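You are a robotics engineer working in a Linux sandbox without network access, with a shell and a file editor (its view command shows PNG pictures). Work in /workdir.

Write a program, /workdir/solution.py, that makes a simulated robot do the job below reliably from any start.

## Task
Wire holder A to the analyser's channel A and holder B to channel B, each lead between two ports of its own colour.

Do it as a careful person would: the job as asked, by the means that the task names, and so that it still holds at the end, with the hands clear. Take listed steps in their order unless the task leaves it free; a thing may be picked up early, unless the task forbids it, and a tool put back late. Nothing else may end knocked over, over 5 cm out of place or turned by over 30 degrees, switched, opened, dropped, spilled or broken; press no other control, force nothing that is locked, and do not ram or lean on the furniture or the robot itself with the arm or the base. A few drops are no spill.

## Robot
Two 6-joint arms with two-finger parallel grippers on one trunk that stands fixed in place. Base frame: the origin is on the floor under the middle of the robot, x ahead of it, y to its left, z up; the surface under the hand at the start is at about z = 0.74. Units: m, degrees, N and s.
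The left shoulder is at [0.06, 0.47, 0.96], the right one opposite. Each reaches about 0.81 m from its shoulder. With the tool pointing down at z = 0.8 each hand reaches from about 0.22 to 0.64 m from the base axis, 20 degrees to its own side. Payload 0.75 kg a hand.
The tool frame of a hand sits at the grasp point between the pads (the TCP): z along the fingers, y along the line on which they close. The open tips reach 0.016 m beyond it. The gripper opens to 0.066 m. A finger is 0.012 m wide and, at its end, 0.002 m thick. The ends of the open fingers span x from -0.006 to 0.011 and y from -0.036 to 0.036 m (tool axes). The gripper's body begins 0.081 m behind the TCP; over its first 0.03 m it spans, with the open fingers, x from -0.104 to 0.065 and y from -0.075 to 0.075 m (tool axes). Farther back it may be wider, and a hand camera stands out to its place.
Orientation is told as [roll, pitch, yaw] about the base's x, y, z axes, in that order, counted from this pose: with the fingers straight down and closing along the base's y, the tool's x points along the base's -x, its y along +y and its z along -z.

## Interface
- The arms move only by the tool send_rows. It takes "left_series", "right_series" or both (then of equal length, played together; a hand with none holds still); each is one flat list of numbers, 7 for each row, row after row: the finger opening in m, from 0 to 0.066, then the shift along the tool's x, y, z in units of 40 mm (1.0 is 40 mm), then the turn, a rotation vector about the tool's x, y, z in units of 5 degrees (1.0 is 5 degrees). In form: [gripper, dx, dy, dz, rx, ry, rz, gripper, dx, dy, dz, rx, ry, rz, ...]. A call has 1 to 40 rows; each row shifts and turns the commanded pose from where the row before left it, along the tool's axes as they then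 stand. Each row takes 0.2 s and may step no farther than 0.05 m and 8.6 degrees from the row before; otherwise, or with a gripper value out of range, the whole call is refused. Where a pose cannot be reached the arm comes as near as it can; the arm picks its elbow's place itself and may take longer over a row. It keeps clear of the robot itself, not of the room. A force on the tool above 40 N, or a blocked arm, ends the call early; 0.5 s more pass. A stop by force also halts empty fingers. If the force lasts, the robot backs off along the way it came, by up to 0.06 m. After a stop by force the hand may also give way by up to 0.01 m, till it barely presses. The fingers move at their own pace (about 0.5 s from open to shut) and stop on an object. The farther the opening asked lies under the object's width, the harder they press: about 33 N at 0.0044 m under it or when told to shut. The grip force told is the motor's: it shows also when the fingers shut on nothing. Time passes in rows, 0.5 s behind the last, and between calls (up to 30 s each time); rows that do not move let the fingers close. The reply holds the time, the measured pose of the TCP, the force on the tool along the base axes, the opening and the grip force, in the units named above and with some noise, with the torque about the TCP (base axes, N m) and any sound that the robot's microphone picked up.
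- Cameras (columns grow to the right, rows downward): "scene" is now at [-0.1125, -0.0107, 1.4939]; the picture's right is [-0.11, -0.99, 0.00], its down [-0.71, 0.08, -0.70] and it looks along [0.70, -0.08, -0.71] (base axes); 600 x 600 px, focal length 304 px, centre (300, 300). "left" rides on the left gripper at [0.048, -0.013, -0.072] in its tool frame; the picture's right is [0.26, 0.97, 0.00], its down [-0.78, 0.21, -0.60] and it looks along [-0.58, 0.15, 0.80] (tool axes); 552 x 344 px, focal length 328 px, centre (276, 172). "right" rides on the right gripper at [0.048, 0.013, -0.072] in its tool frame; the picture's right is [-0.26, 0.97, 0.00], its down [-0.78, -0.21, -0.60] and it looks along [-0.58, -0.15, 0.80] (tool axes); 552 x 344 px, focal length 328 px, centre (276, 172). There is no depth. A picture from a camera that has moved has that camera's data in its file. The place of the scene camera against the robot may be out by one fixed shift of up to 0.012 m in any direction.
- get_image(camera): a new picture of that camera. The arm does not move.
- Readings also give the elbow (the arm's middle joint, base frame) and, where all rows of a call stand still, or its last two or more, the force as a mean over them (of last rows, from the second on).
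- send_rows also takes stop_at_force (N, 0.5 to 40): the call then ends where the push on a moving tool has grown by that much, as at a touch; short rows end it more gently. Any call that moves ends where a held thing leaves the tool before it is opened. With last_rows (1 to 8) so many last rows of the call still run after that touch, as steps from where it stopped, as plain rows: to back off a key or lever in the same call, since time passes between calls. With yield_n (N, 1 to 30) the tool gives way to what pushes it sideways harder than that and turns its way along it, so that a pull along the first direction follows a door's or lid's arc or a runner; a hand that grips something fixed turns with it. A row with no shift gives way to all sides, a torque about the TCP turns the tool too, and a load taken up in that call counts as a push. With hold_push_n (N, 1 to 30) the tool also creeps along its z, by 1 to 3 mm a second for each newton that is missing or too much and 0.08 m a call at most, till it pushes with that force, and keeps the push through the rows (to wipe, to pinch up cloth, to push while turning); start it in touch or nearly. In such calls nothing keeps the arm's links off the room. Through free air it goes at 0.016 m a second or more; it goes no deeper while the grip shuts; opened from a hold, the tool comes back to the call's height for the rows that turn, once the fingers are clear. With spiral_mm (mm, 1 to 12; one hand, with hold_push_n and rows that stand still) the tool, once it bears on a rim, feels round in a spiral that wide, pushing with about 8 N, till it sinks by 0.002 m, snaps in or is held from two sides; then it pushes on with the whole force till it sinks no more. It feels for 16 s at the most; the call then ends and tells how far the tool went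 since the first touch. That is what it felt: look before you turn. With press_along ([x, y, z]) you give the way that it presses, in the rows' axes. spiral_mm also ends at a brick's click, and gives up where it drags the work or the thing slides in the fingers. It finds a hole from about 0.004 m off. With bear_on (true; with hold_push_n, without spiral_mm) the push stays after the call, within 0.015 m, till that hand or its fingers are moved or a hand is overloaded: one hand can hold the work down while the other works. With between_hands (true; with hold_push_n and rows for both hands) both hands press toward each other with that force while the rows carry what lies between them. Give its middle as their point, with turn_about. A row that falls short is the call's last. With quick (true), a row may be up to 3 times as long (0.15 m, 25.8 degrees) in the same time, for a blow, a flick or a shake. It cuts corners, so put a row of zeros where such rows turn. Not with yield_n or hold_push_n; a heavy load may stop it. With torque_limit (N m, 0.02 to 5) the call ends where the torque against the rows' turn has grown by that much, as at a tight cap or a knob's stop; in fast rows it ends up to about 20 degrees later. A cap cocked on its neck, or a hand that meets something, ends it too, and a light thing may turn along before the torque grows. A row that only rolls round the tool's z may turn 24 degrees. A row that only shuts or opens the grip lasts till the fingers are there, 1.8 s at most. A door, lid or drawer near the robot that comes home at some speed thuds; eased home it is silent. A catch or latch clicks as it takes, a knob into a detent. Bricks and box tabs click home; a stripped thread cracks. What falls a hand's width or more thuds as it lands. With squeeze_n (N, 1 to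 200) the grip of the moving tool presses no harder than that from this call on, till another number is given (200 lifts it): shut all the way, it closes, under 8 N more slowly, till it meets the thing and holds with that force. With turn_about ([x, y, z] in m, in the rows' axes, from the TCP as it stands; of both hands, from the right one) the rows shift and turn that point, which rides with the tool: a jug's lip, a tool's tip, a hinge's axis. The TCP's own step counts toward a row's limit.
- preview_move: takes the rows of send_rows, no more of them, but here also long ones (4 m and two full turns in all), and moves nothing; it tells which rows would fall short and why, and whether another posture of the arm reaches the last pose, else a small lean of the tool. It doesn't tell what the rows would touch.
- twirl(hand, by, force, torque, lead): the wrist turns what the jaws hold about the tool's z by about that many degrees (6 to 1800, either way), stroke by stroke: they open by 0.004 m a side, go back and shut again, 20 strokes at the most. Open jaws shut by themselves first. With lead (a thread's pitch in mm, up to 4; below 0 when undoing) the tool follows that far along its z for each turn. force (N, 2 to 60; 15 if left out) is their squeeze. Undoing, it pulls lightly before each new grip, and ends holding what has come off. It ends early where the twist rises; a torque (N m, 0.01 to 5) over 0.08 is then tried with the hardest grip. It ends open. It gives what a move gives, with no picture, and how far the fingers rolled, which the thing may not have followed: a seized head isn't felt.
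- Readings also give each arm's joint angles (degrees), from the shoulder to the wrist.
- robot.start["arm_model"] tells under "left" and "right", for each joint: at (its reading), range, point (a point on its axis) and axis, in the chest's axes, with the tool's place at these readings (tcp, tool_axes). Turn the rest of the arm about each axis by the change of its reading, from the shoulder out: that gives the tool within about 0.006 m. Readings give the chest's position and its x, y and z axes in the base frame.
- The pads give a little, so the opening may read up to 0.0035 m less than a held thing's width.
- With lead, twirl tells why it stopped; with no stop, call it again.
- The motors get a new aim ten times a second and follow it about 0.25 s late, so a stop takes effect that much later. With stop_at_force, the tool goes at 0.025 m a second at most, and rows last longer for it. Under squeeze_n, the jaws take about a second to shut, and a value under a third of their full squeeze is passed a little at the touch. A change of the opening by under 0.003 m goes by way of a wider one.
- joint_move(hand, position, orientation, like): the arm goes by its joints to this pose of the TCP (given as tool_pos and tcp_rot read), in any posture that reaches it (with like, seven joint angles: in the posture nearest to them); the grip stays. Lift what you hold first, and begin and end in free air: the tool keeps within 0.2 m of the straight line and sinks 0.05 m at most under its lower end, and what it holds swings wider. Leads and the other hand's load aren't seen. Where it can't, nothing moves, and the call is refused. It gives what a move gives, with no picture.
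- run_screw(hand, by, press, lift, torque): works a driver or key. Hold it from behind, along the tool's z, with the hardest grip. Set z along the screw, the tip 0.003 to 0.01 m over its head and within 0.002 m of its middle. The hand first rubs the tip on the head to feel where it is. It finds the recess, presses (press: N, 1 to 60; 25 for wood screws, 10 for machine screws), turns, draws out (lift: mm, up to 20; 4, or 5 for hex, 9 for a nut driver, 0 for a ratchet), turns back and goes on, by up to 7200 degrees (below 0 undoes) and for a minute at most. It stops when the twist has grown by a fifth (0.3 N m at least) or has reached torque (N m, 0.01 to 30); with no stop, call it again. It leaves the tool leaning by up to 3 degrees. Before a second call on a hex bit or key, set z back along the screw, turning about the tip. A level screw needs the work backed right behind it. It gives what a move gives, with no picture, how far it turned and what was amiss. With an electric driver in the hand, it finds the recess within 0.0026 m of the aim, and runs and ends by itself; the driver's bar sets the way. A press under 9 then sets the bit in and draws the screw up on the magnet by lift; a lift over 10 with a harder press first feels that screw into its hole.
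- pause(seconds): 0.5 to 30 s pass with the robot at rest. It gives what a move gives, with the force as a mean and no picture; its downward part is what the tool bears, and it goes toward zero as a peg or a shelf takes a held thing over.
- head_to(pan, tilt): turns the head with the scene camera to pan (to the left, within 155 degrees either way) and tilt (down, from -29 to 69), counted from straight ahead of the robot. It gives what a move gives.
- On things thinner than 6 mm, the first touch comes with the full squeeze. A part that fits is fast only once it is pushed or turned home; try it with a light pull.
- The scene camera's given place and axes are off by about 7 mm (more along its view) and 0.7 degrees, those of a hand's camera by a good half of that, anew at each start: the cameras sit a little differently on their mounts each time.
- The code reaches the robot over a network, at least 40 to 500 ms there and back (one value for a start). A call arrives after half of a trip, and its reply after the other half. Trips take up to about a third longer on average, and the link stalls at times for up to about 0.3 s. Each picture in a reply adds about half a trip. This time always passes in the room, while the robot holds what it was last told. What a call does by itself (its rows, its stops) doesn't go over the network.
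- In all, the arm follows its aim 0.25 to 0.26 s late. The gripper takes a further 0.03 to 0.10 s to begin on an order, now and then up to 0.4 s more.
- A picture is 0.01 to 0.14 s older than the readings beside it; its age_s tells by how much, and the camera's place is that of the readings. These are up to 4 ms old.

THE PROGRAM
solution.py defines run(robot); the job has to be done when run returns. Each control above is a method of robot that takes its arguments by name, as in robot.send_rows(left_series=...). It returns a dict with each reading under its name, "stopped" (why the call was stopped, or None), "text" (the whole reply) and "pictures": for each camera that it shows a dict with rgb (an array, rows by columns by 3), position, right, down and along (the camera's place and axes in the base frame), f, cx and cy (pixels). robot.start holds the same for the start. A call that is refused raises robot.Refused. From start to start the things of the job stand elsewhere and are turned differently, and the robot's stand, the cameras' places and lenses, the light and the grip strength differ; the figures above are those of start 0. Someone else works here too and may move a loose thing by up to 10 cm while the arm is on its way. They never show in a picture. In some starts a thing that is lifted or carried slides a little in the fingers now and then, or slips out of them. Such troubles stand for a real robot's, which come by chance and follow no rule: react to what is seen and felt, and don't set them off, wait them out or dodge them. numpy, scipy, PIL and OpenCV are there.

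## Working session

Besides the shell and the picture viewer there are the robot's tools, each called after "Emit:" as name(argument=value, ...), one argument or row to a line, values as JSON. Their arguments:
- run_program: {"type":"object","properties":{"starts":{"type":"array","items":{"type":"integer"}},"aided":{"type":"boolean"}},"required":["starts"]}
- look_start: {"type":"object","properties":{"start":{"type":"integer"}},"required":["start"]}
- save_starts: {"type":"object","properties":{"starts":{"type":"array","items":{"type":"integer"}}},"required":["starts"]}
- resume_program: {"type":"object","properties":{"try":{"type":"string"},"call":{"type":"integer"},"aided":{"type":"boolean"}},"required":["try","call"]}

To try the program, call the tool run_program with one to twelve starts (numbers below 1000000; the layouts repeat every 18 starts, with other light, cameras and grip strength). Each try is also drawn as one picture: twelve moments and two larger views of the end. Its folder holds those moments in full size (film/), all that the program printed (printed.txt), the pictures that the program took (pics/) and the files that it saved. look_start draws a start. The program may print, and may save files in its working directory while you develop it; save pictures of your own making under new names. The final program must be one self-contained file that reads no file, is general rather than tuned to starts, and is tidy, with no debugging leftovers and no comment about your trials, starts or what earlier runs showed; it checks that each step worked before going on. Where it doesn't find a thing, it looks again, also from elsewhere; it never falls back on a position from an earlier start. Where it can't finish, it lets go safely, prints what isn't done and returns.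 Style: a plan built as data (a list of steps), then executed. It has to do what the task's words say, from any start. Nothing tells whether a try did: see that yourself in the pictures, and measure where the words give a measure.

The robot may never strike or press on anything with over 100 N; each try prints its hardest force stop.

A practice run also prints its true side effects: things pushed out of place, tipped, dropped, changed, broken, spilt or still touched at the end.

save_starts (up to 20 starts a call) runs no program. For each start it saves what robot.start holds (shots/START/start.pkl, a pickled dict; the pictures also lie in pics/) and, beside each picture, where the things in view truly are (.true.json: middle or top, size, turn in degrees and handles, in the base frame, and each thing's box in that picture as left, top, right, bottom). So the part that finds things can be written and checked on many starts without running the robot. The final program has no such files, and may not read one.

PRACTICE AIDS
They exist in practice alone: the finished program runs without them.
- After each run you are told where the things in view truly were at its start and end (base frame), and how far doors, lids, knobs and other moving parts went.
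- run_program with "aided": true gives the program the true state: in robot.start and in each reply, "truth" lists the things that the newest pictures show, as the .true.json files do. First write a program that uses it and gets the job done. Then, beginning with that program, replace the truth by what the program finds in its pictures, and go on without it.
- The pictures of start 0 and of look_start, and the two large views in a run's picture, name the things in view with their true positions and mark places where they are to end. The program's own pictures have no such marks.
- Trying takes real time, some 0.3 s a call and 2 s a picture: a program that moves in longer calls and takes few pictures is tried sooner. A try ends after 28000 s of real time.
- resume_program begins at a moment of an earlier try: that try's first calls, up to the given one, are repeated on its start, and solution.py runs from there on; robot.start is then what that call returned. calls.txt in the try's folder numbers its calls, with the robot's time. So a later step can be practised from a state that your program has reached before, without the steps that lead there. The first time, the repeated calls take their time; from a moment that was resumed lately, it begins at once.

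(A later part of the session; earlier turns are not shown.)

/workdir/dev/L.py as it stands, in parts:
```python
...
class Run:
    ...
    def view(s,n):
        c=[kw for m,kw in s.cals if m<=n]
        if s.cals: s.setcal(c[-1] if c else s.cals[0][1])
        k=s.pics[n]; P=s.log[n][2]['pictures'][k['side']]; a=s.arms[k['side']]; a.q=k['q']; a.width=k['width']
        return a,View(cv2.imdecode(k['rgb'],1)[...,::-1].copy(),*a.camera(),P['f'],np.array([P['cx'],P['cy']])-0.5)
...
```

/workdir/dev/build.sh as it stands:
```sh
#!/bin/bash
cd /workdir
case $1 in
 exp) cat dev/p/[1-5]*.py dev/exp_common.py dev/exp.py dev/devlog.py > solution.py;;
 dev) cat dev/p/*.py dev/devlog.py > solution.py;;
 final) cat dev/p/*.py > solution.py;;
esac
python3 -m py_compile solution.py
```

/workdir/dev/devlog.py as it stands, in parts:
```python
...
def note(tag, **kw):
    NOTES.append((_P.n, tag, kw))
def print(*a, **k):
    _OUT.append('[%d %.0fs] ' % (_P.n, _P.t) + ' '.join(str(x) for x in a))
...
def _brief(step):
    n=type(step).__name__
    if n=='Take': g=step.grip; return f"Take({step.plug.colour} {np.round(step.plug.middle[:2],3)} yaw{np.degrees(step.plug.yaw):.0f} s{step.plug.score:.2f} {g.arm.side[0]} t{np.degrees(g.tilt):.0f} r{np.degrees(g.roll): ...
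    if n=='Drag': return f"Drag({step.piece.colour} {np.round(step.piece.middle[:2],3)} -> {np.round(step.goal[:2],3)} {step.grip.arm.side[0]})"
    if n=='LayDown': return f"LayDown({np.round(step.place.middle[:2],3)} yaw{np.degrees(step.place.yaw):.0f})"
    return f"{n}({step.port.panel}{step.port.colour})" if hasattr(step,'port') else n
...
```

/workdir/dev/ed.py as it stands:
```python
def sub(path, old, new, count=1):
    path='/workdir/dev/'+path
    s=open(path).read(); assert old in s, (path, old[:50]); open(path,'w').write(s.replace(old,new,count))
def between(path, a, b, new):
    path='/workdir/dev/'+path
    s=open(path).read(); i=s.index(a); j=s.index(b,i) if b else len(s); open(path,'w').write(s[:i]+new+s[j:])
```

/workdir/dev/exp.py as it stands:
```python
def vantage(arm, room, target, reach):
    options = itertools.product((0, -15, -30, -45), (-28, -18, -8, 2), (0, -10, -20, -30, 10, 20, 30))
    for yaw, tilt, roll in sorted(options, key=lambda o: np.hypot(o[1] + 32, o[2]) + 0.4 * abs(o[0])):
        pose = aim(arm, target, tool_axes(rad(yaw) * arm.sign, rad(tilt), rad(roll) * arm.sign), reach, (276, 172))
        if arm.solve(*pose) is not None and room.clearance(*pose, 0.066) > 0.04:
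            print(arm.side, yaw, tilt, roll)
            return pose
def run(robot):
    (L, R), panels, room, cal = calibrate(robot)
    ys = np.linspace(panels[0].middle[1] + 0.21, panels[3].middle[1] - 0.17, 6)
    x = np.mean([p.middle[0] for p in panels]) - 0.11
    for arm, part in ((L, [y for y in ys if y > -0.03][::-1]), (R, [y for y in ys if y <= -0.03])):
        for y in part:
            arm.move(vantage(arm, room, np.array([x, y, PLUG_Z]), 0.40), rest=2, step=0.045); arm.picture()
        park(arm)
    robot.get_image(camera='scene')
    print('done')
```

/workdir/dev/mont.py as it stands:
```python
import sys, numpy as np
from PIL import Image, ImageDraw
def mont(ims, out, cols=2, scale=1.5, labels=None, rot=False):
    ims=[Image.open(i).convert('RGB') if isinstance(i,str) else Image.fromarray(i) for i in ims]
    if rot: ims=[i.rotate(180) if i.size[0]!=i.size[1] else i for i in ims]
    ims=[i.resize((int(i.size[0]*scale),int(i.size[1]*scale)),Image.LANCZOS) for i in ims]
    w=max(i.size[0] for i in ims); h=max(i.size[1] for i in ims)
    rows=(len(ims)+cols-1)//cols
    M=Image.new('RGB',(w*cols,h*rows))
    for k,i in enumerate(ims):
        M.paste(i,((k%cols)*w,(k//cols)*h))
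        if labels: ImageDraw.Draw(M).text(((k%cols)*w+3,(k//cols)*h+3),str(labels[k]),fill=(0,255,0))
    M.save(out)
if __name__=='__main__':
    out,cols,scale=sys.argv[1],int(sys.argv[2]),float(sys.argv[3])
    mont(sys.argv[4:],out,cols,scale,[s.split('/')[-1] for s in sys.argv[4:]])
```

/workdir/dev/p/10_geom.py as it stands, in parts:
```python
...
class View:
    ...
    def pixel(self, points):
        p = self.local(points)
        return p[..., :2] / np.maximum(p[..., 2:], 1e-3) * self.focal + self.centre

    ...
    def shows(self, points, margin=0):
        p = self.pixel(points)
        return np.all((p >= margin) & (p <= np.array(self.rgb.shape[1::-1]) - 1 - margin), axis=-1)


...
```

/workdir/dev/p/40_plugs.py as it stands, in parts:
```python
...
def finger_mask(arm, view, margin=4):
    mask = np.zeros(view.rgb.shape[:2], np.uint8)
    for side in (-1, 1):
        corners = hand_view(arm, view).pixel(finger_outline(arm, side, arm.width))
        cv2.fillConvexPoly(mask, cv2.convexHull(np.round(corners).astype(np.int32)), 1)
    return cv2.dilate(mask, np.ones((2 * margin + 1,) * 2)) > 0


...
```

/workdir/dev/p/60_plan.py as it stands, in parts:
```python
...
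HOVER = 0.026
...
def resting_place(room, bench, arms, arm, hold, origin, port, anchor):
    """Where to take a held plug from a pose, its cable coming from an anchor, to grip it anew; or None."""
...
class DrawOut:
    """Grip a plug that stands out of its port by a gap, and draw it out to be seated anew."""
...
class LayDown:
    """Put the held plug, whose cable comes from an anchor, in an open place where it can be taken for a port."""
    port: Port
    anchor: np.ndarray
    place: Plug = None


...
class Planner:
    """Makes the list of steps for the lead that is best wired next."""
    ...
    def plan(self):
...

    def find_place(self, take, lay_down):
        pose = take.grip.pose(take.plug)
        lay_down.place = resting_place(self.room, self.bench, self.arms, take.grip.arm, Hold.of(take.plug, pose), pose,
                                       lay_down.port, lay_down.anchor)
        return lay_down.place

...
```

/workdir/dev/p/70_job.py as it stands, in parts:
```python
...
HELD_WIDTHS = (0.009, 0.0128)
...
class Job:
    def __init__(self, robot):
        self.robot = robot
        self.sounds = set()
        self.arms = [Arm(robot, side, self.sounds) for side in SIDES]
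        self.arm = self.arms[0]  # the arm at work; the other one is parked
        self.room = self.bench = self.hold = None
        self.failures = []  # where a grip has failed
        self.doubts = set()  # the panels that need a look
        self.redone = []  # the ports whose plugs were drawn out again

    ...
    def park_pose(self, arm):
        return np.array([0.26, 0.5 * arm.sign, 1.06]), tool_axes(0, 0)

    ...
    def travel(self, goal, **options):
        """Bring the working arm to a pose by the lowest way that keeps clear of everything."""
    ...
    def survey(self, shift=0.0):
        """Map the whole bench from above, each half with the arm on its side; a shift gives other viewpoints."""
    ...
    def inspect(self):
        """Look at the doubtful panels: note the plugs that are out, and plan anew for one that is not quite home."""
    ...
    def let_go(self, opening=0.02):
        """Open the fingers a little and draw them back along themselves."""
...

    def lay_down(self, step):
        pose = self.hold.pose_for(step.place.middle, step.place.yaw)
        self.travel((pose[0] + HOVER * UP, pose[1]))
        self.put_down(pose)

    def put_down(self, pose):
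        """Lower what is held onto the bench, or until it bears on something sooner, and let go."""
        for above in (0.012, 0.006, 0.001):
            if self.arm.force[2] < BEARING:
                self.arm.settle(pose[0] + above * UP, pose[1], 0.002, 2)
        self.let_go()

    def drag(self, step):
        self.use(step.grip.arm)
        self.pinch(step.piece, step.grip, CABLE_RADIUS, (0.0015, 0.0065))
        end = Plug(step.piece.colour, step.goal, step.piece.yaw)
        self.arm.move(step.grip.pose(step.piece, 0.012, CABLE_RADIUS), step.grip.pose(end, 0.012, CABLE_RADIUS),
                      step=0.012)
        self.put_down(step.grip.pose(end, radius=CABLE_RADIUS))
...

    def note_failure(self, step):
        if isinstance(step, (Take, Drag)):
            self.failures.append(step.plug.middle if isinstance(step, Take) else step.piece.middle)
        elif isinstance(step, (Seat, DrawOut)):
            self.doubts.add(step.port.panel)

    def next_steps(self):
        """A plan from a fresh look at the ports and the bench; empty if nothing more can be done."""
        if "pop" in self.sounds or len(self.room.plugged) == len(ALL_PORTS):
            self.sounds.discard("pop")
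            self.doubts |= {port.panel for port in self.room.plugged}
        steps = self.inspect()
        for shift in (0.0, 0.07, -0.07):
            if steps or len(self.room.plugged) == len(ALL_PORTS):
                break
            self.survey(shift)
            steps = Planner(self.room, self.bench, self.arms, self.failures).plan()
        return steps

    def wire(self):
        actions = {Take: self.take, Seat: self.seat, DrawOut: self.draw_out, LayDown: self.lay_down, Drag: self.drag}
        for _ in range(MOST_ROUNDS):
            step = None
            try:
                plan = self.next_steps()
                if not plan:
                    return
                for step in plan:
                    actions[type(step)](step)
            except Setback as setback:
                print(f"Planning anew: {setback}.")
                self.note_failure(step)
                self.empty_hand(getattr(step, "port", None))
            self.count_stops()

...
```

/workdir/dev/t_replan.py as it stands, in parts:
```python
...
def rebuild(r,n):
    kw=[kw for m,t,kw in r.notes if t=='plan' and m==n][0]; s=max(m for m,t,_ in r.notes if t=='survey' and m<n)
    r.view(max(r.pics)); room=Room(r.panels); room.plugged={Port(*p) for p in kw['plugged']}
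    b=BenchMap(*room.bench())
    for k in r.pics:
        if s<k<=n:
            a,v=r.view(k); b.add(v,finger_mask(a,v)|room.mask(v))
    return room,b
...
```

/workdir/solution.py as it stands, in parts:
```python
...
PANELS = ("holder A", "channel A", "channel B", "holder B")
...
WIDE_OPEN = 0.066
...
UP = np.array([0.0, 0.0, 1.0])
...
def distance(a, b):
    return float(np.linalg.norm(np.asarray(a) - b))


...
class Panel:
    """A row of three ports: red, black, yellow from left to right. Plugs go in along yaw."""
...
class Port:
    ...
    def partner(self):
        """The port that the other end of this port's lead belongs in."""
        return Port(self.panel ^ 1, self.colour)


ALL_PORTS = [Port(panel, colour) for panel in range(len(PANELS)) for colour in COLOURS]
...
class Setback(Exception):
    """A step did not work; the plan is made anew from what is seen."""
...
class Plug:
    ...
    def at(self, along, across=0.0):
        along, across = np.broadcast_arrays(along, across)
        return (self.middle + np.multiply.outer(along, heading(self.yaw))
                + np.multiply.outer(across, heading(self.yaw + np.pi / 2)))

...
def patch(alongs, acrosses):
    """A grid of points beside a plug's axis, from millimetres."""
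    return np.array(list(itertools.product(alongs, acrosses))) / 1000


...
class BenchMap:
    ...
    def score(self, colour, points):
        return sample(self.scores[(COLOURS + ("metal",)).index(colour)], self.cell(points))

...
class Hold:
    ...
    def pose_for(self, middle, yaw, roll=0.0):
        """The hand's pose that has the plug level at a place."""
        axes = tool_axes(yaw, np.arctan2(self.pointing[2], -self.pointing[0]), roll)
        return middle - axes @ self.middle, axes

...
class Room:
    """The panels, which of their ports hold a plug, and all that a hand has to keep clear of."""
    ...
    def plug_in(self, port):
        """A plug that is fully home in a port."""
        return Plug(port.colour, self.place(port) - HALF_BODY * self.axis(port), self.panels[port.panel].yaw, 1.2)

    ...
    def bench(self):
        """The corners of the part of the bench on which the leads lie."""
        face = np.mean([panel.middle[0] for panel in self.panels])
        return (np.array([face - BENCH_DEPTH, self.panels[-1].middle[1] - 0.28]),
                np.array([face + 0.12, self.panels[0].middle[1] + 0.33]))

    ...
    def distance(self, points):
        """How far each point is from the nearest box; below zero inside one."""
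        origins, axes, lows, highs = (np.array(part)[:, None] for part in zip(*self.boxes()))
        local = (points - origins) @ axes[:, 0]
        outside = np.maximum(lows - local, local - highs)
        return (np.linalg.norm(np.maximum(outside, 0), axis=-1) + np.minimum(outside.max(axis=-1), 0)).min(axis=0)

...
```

View /tmp/a.png

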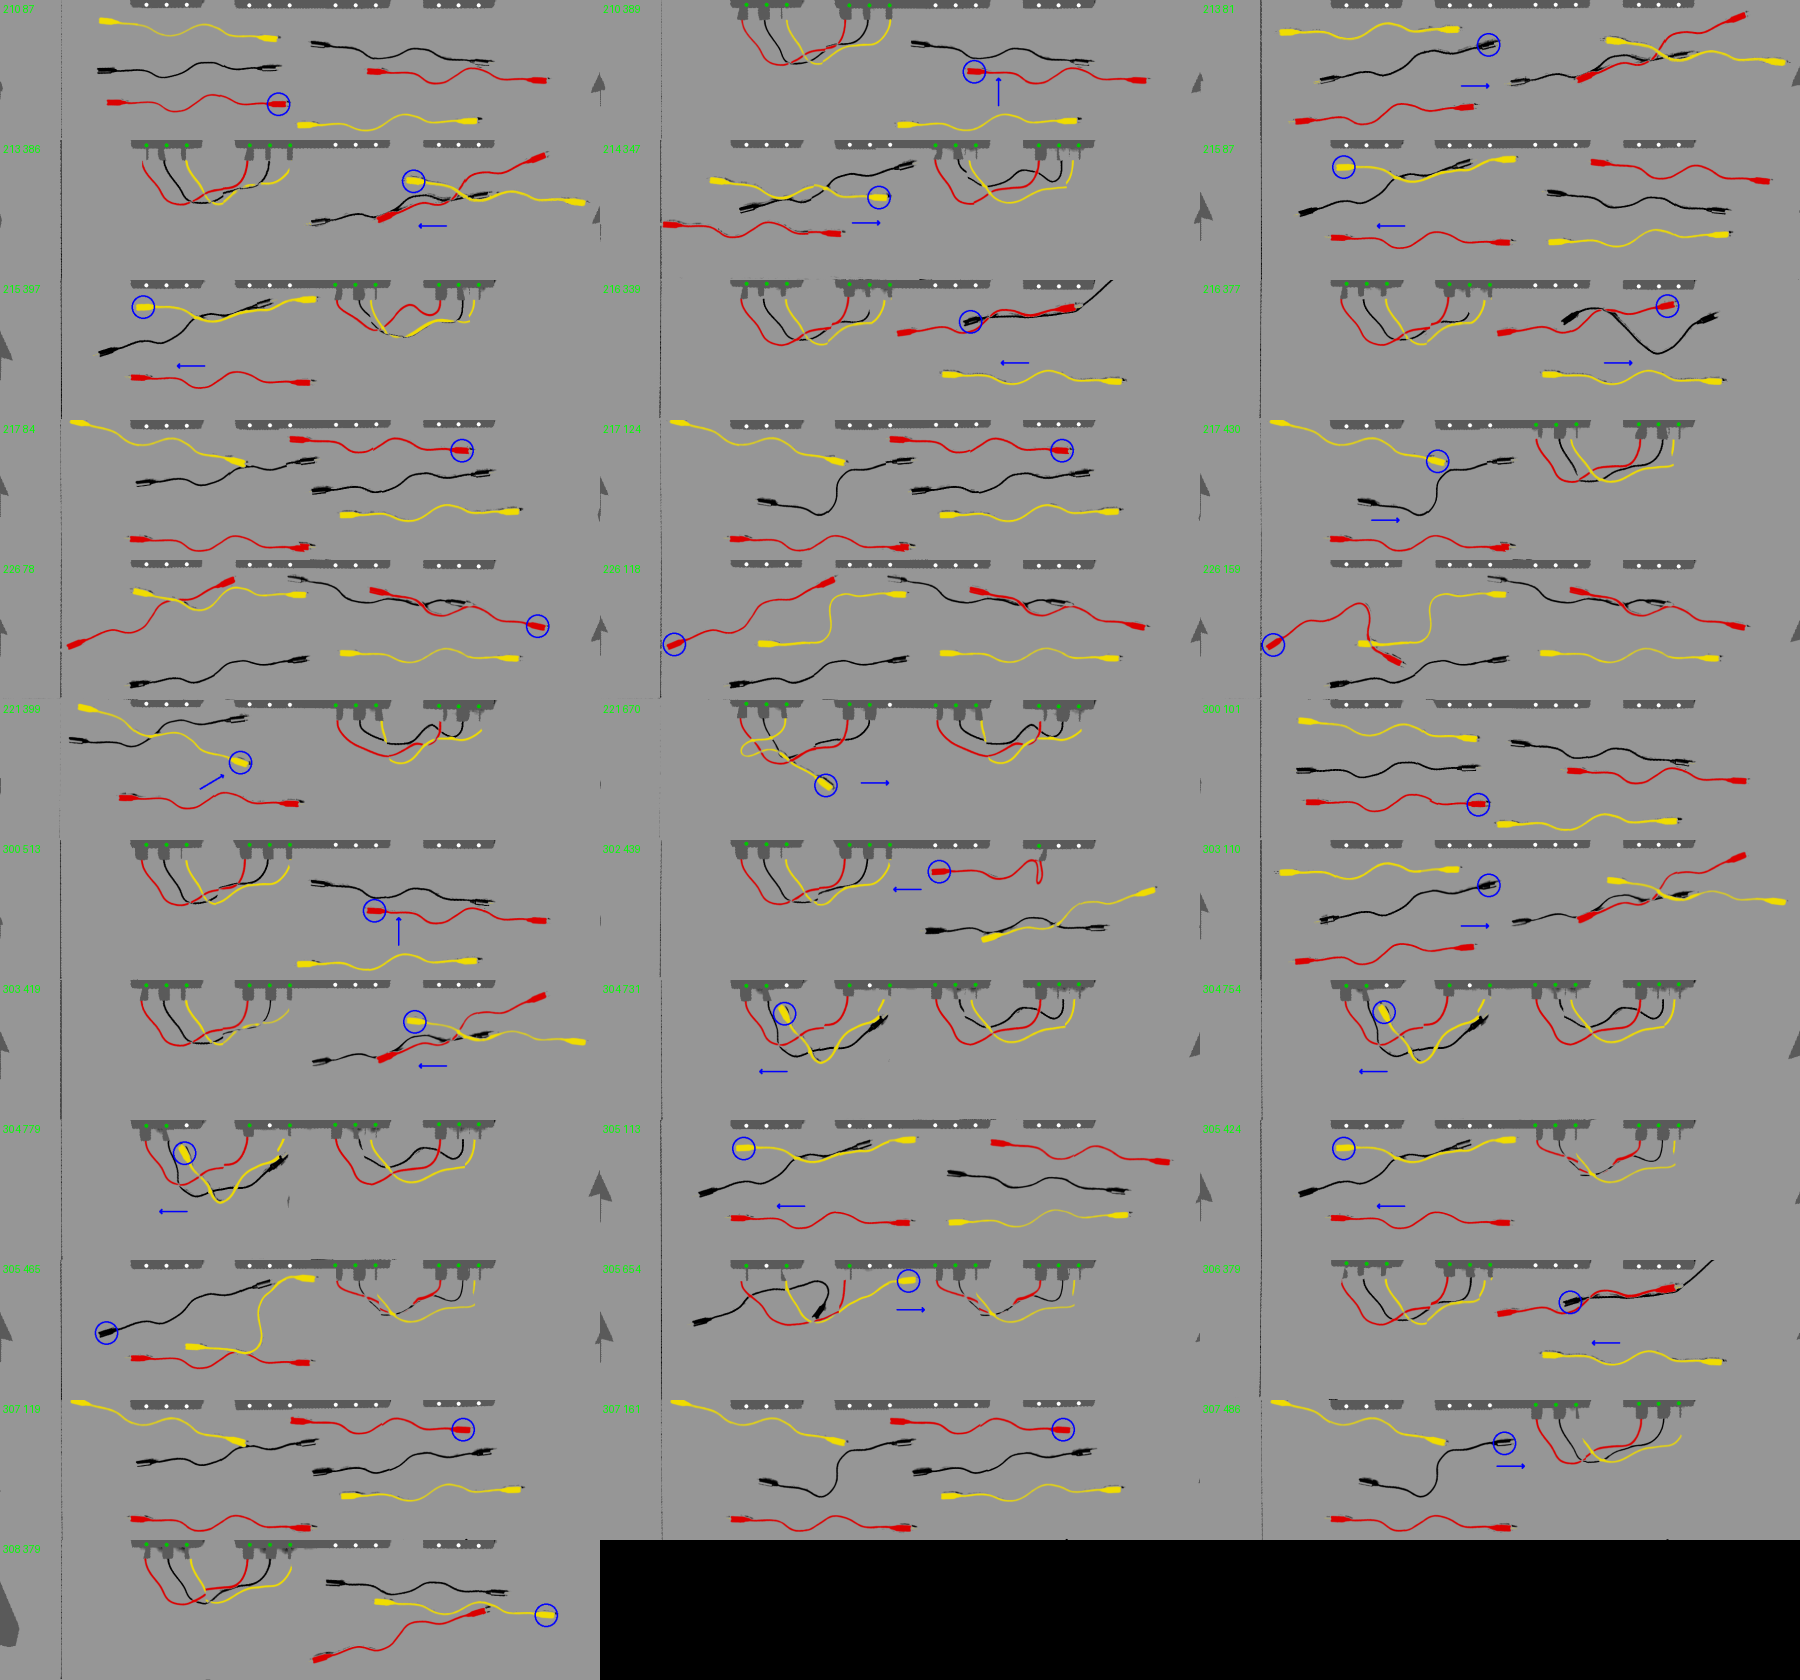

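```bash
cd /workdir/dev; python3 - <<'E'
from ed import *
sub('p/60_plan.py','''    """Put the held plug, whose cable comes from an anchor, in an open place where it can be taken for a port."""
    port: Port
    anchor: np.ndarray
    place: Plug = None
''','''    """Put the held plug, whose cable comes from an anchor, in an open place where it can be taken for a port."""
    port: Port
    anchor: np.ndarray = None
    place: Plug = None  # found with the plug in the hand, if not before
''')
sub('p/60_plan.py','''    def find_place(self''','''    def last_resort(self, spared):
        """Take out again the plug around which most of an unfinished lead lies, for that may be caught on it."""
        def tangle(port):
            around = self.room.place(port)[:2] + patch(range(-60, 1, 3), range(-24, 25, 3))
            return sum(self.bench.score(empty.colour, around).mean() for empty in set(ALL_PORTS) - self.room.plugged
                       if empty.panel // 2 == port.panel // 2 and empty.colour != port.colour)

        port = max(self.room.plugged - set(spared), key=tangle, default=None)
        return [DrawOut(port, 0.0), LayDown(port)] if port and tangle(port) > 0.02 else []

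    def find_place(self''')
between('p/70_job.py','''    def lay_down(self''','''    def put_down(''','''    def lay_down(self, step):
        place = step.place or self.place_for_held(step.port)
        pose = self.hold.pose_for(place.middle, place.yaw)
        self.travel((pose[0] + HOVER * UP, pose[1]))
        self.put_down(pose)

    def place_for_held(self, port):
        """An open place for the held plug; if possible, one from which it can be taken for its port."""
        arm = self.arm
        anchored = port and port.partner() in self.room.plugged
        anchor = self.room.plug_in(port.partner()).at(-0.024) if anchored else None
        for goal in (port, None):
            place = resting_place(self.room, self.bench, self.arms, arm, self.hold, arm.pose(), goal, anchor)
            if place:
                return place
        raise Setback("there is no open place for the plug")

''')
between('p/70_job.py','''        arm = self.arm
        if self.hold and arm.width > HELD''','''    def note_failure''','''        if self.hold and self.arm.width > HELD_WIDTHS[0]:
            try:
                return self.lay_down(LayDown(port))
            except Setback as setback:
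                print(f"Letting go: {setback}.")
        if self.arm.grip < WIDE_OPEN:
            self.let_go()

''')
between('p/70_job.py','''        steps = self.inspect()
''','''    def wire(self)''','''        steps = self.inspect()
        if steps or len(self.room.plugged) == len(ALL_PORTS):
            return steps
        for shift in (0.0, 0.07, -0.07):
            self.survey(shift)
            planner = Planner(self.room, self.bench, self.arms, self.failures)
            steps = planner.plan()
            if steps:
                return steps
        return planner.last_resort(self.redone)

''')
sub('devlog.py',"""    if n=='LayDown': return""","""    if n=='LayDown' and step.place: return""")
E
cat > t_last.py <<'E'
from L import *
from t_replan import rebuild
r=Run('019_start300')
for n in (816,836,856):
    room,b=rebuild(r,n); P=Planner(room,b,list(r.arms.values()),[]); print(P.last_resort([]),P.last_resort([Port(3,'yellow')]),P.last_resort([Port(3,'yellow'),Port(3,'black')]))
kw=r.cals[-1][1]
open('/workdir/dev/resume_hook.py','w').write(f'''
def _locate(self):
    self.room = Room([Panel(n, np.array(m), y) for n, (m, y) in zip(PANELS, {[(m.tolist(),float(y)) for m,y in kw['panels']]})])
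    for a, e in zip(self.arms, {[e.tolist() for e in kw['errors']]}): a.errors = np.array(e)
    self.room.plugged = {{Port(*p) for p in {[(p.panel,p.colour) for p in room.plugged]}}}
    self.arm = min(self.arms, key=lambda a: -distance(a.pose()[0], self.park_pose(a)[0]))
    note('cal', errors=[a.errors.copy() for a in self.arms], panels=[(p.middle, p.yaw) for p in self.room.panels])
Job.locate_panels = _locate
Job.calibrate = lambda self: None
''')
E
python3 t_last.py; awk 'length>120' p/*.py; ./build.sh dev; cat resume_hook.py >> ../solution.py; python3 -m py_compile ../solution.py; tail -5 ../runs/019_start300/calls.txt | cut -c1-150
```

```text
[DrawOut(port=Port(panel=3, colour='black'), gap=0.0), LayDown(port=Port(panel=3, colour='black'), anchor=None, place=None)] [DrawOut(port=Port(panel=3, colour='black'), gap=0.0), LayDown(port=Port(panel=3, colour='black'), anchor=None, place=None)] []
[DrawOut(port=Port(panel=3, colour='black'), gap=0.0), LayDown(port=Port(panel=3, colour='black'), anchor=None, place=None)] [DrawOut(port=Port(panel=3, colour='black'), gap=0.0), LayDown(port=Port(panel=3, colour='black'), anchor=None, place=None)] []
[DrawOut(port=Port(panel=3, colour='black'), gap=0.0), LayDown(port=Port(panel=3, colour='black'), anchor=None, place=None)] [DrawOut(port=Port(panel=3, colour='black'), gap=0.0), LayDown(port=Port(panel=3, colour='black'), anchor=None, place=None)] []
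854 1143.5 s joint_move
855 1145.5 s send_rows
856 1145.7 s get_image
857 1147.0 s joint_move
858 1148.7 s send_rows
```

Emit:
resume_program(
  try="019_start300",
  call=858,
)

```text
start 300: the program ran to its end; ended at 1655 s after 368 calls; force stops 2, the hardest at 40 N; side effects: none; picture: runs/020_start300/film.png
truly, at the start (base frame, m): red lead middle [0.265, 0.182, 0.743]; red plug middle [0.267, 0.348, 0.746], turned 115.0 degrees; red plug middle [0.264, 0.014, 0.746], turned 159.0 degrees; black lead middle [0.332, 0.2, 0.743]; black plug middle [0.329, 0.367, 0.746], turned 130.0 degrees; black plug middle [0.335, 0.033, 0.746], turned 179.0 degrees; yellow lead middle [0.41, 0.198, 0.743]; yellow plug middle [0.427, 0.363, 0.746], turned 159.0 degrees; yellow plug middle [0.393, 0.033, 0.746], turned 136.0 degrees; red lead middle [0.32, -0.336, 0.743]; red plug middle [0.329, -0.169, 0.746], turned 114.0 degrees; red plug middle [0.311, -0.503, 0.746], turned 156.0 degrees; black lead middle [0.365, -0.224, 0.743]; black plug middle [0.383, -0.058, 0.746], turned 124.0 degrees; black plug middle [0.346, -0.39, 0.746], turned 162.0 degrees; yellow lead middle [0.228, -0.198, 0.743]
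truly, at the end (base frame, m): red lead middle [0.372, 0.18, 0.774]; red plug middle [0.449, 0.28, 0.785], turned -90.0 degrees; red plug middle [0.448, 0.075, 0.785], turned -92.0 degrees; black lead middle [0.375, 0.143, 0.778]; black plug middle [0.449, 0.24, 0.785], turned -92.0 degrees; black plug middle [0.449, 0.035, 0.785], turned -87.0 degrees; yellow lead middle [0.376, 0.104, 0.773]; yellow plug middle [0.448, 0.2, 0.785], turned 88.0 degrees; yellow plug middle [0.448, -0.005, 0.785], turned -89.0 degrees; red lead middle [0.395, -0.213, 0.783]; red plug middle [0.449, -0.095, 0.785], turned 91.0 degrees; red plug middle [0.449, -0.3, 0.785], turned 92.0 degrees; black lead middle [0.387, -0.236, 0.76]; black plug middle [0.449, -0.135, 0.785], turned 90.0 degrees; black plug middle [0.449, -0.34, 0.785], turned -88.0 degrees; yellow lead middle [0.382, -0.276, 0.77]
[368 1655s] Both holders are wired.
```

```bash
cd /workdir/dev; cut -c1-170 ../runs/020_start300/out.txt; python3 summ.py 020_start300 | tail -5; rm -f /tmp/a.png; python3 - <<'E'
from L import *
r=Run('020_start300'); ns=[n for n in sorted(r.pics) if r.pics[n]['side']=='right']
keep=[]
for n in ns:
    a,v=r.view(n)
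    if v.shows(r.room.place(Port(3,'black'))+[-0.05,0,0],40) and not finger_mask(a,v)[tuple(v.pixel(r.room.place(Port(3,'black'))+[-0.05,0,0]).astype(int)[::-1])]: keep.append(n)
keep=keep[-20:]
mont([r.view(n)[1].rgb for n in keep],'/tmp/a.png',5,0.7,keep,rot=True)
E
```

```text
[20 1174s] PLAN
[40 1200s] PLAN
[60 1224s] PLAN
[60 1224s]   DrawOut(3black)
[68 1234s]    fit black 0.76 along -1.8 across 0.2 side -0.4 pitch -0.5
[70 1239s]   LayDown(3black)
[82 1262s]    gaps 3 [0, None, 2]
[85 1266s]    gaps 2 [None, 0, 1]
[90 1277s]    gaps 1 [2, 1, 1]
[93 1280s]    gaps 0 [1, 1, 1]
[113 1306s] PLAN Take(black [ 0.301 -0.368] yaw-88 s1.08 r t18 r0 a-6 c0.2) Seat(3black)
[113 1306s]   Take(black [ 0.301 -0.368] yaw-88 s1.08 r t18 r0 a-6 c0.2)
[123 1323s]    pinched [ 0.3001 -0.368   0.746 ] w0.0102 t18 r0 err [2.1 1.8 0.2]
[124 1324s]   Seat(3black)
[127 1330s]    fit black 0.60 along 0.6 across 2.5 side -0.4 pitch 13.9
[143 1347s]    pushed True snap depth 17.6 [ 0.3 -0.8] roll -20 F [-18.  -2.   3.]
[166 1376s] PLAN
[186 1401s] PLAN
[206 1426s] PLAN
[206 1426s]   DrawOut(3yellow)
[216 1439s]    fit yellow 0.76 along -3.1 across 0.3 side -0.6 pitch -0.2
[218 1442s]   LayDown(3yellow)
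[230 1466s]    gaps 3 [0, 0, None]
[233 1469s]    gaps 2 [None, 0, 1]
[238 1480s]    gaps 1 [2, 1, 1]
[241 1484s]    gaps 0 [1, 1, 1]
[261 1510s] PLAN Take(red [ 0.418 -0.446] yaw16 s1.19 r t18 r15 a-6 c1.5) Seat(2red)
[261 1510s]   Take(red [ 0.418 -0.446] yaw16 s1.19 r t18 r15 a-6 c1.5)
[271 1525s]    pinched [ 0.4191 -0.446   0.746 ] w0.0105 t18 r15 err [0.1 0.2 1. ]
[272 1526s]   Seat(2red)
[275 1532s]    fit red 0.76 along -1.4 across -0.0 side 0.1 pitch 0.3
[292 1548s]    pushed True snap depth 16.4 [-0.3  0.4] roll 0 F [-19.  -7.   1.]
[315 1577s] PLAN Take(yellow [ 0.337 -0.431] yaw-104 s1.06 r t11 r0 a-6 c0.2) Seat(3yellow)
[315 1577s]   Take(yellow [ 0.337 -0.431] yaw-104 s1.06 r t11 r0 a-6 c0.2)
[329 1599s]    pinched [ 0.3361 -0.433   0.746 ] w0.0107 t11 r0 err [5.1 0.3 1.2]
[330 1600s]   Seat(3yellow)
[333 1606s]    fit yellow 0.67 along 1.2 across -0.0 side -0.1 pitch -0.7
[349 1623s]    pushed True snap depth 13.8 [-0.2 -0.9] roll -10 F [-14.  -1.  -3.]
[355 1632s]    gaps 3 [0, 1, 0]
[358 1636s]    gaps 2 [0, 0, 1]
[363 1647s]    gaps 1 [2, 1, 1]
[366 1650s]    gaps 0 [2, 2, 1]
[368 1655s] Both holders are wired.
   [206 1426s]   DrawOut(3yellow)
   call 70  : pop
stops so far: 2, the hardest at 40
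   call 218  : pop
stops so far: 2, the hardest at 40
```

View /tmp/a.png

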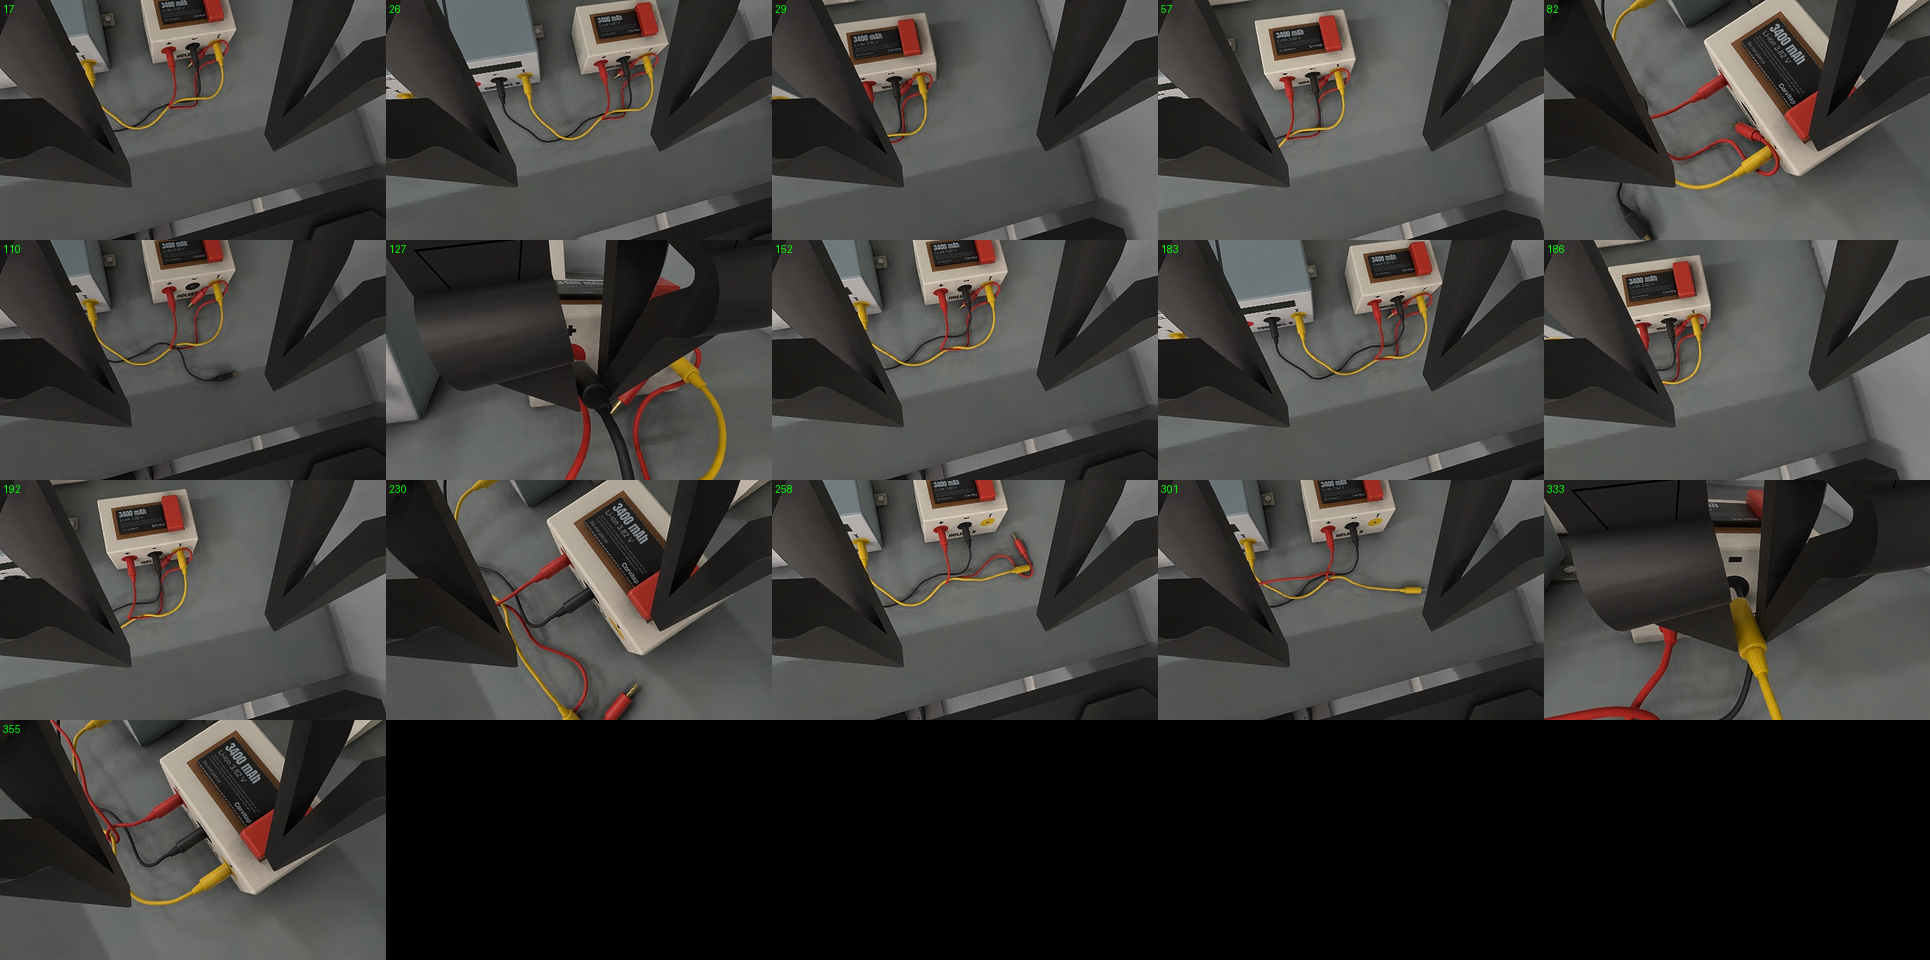

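```bash
cd /workdir/dev; ./build.sh dev; grep -c _locate ../solution.py
```

```text
0
```

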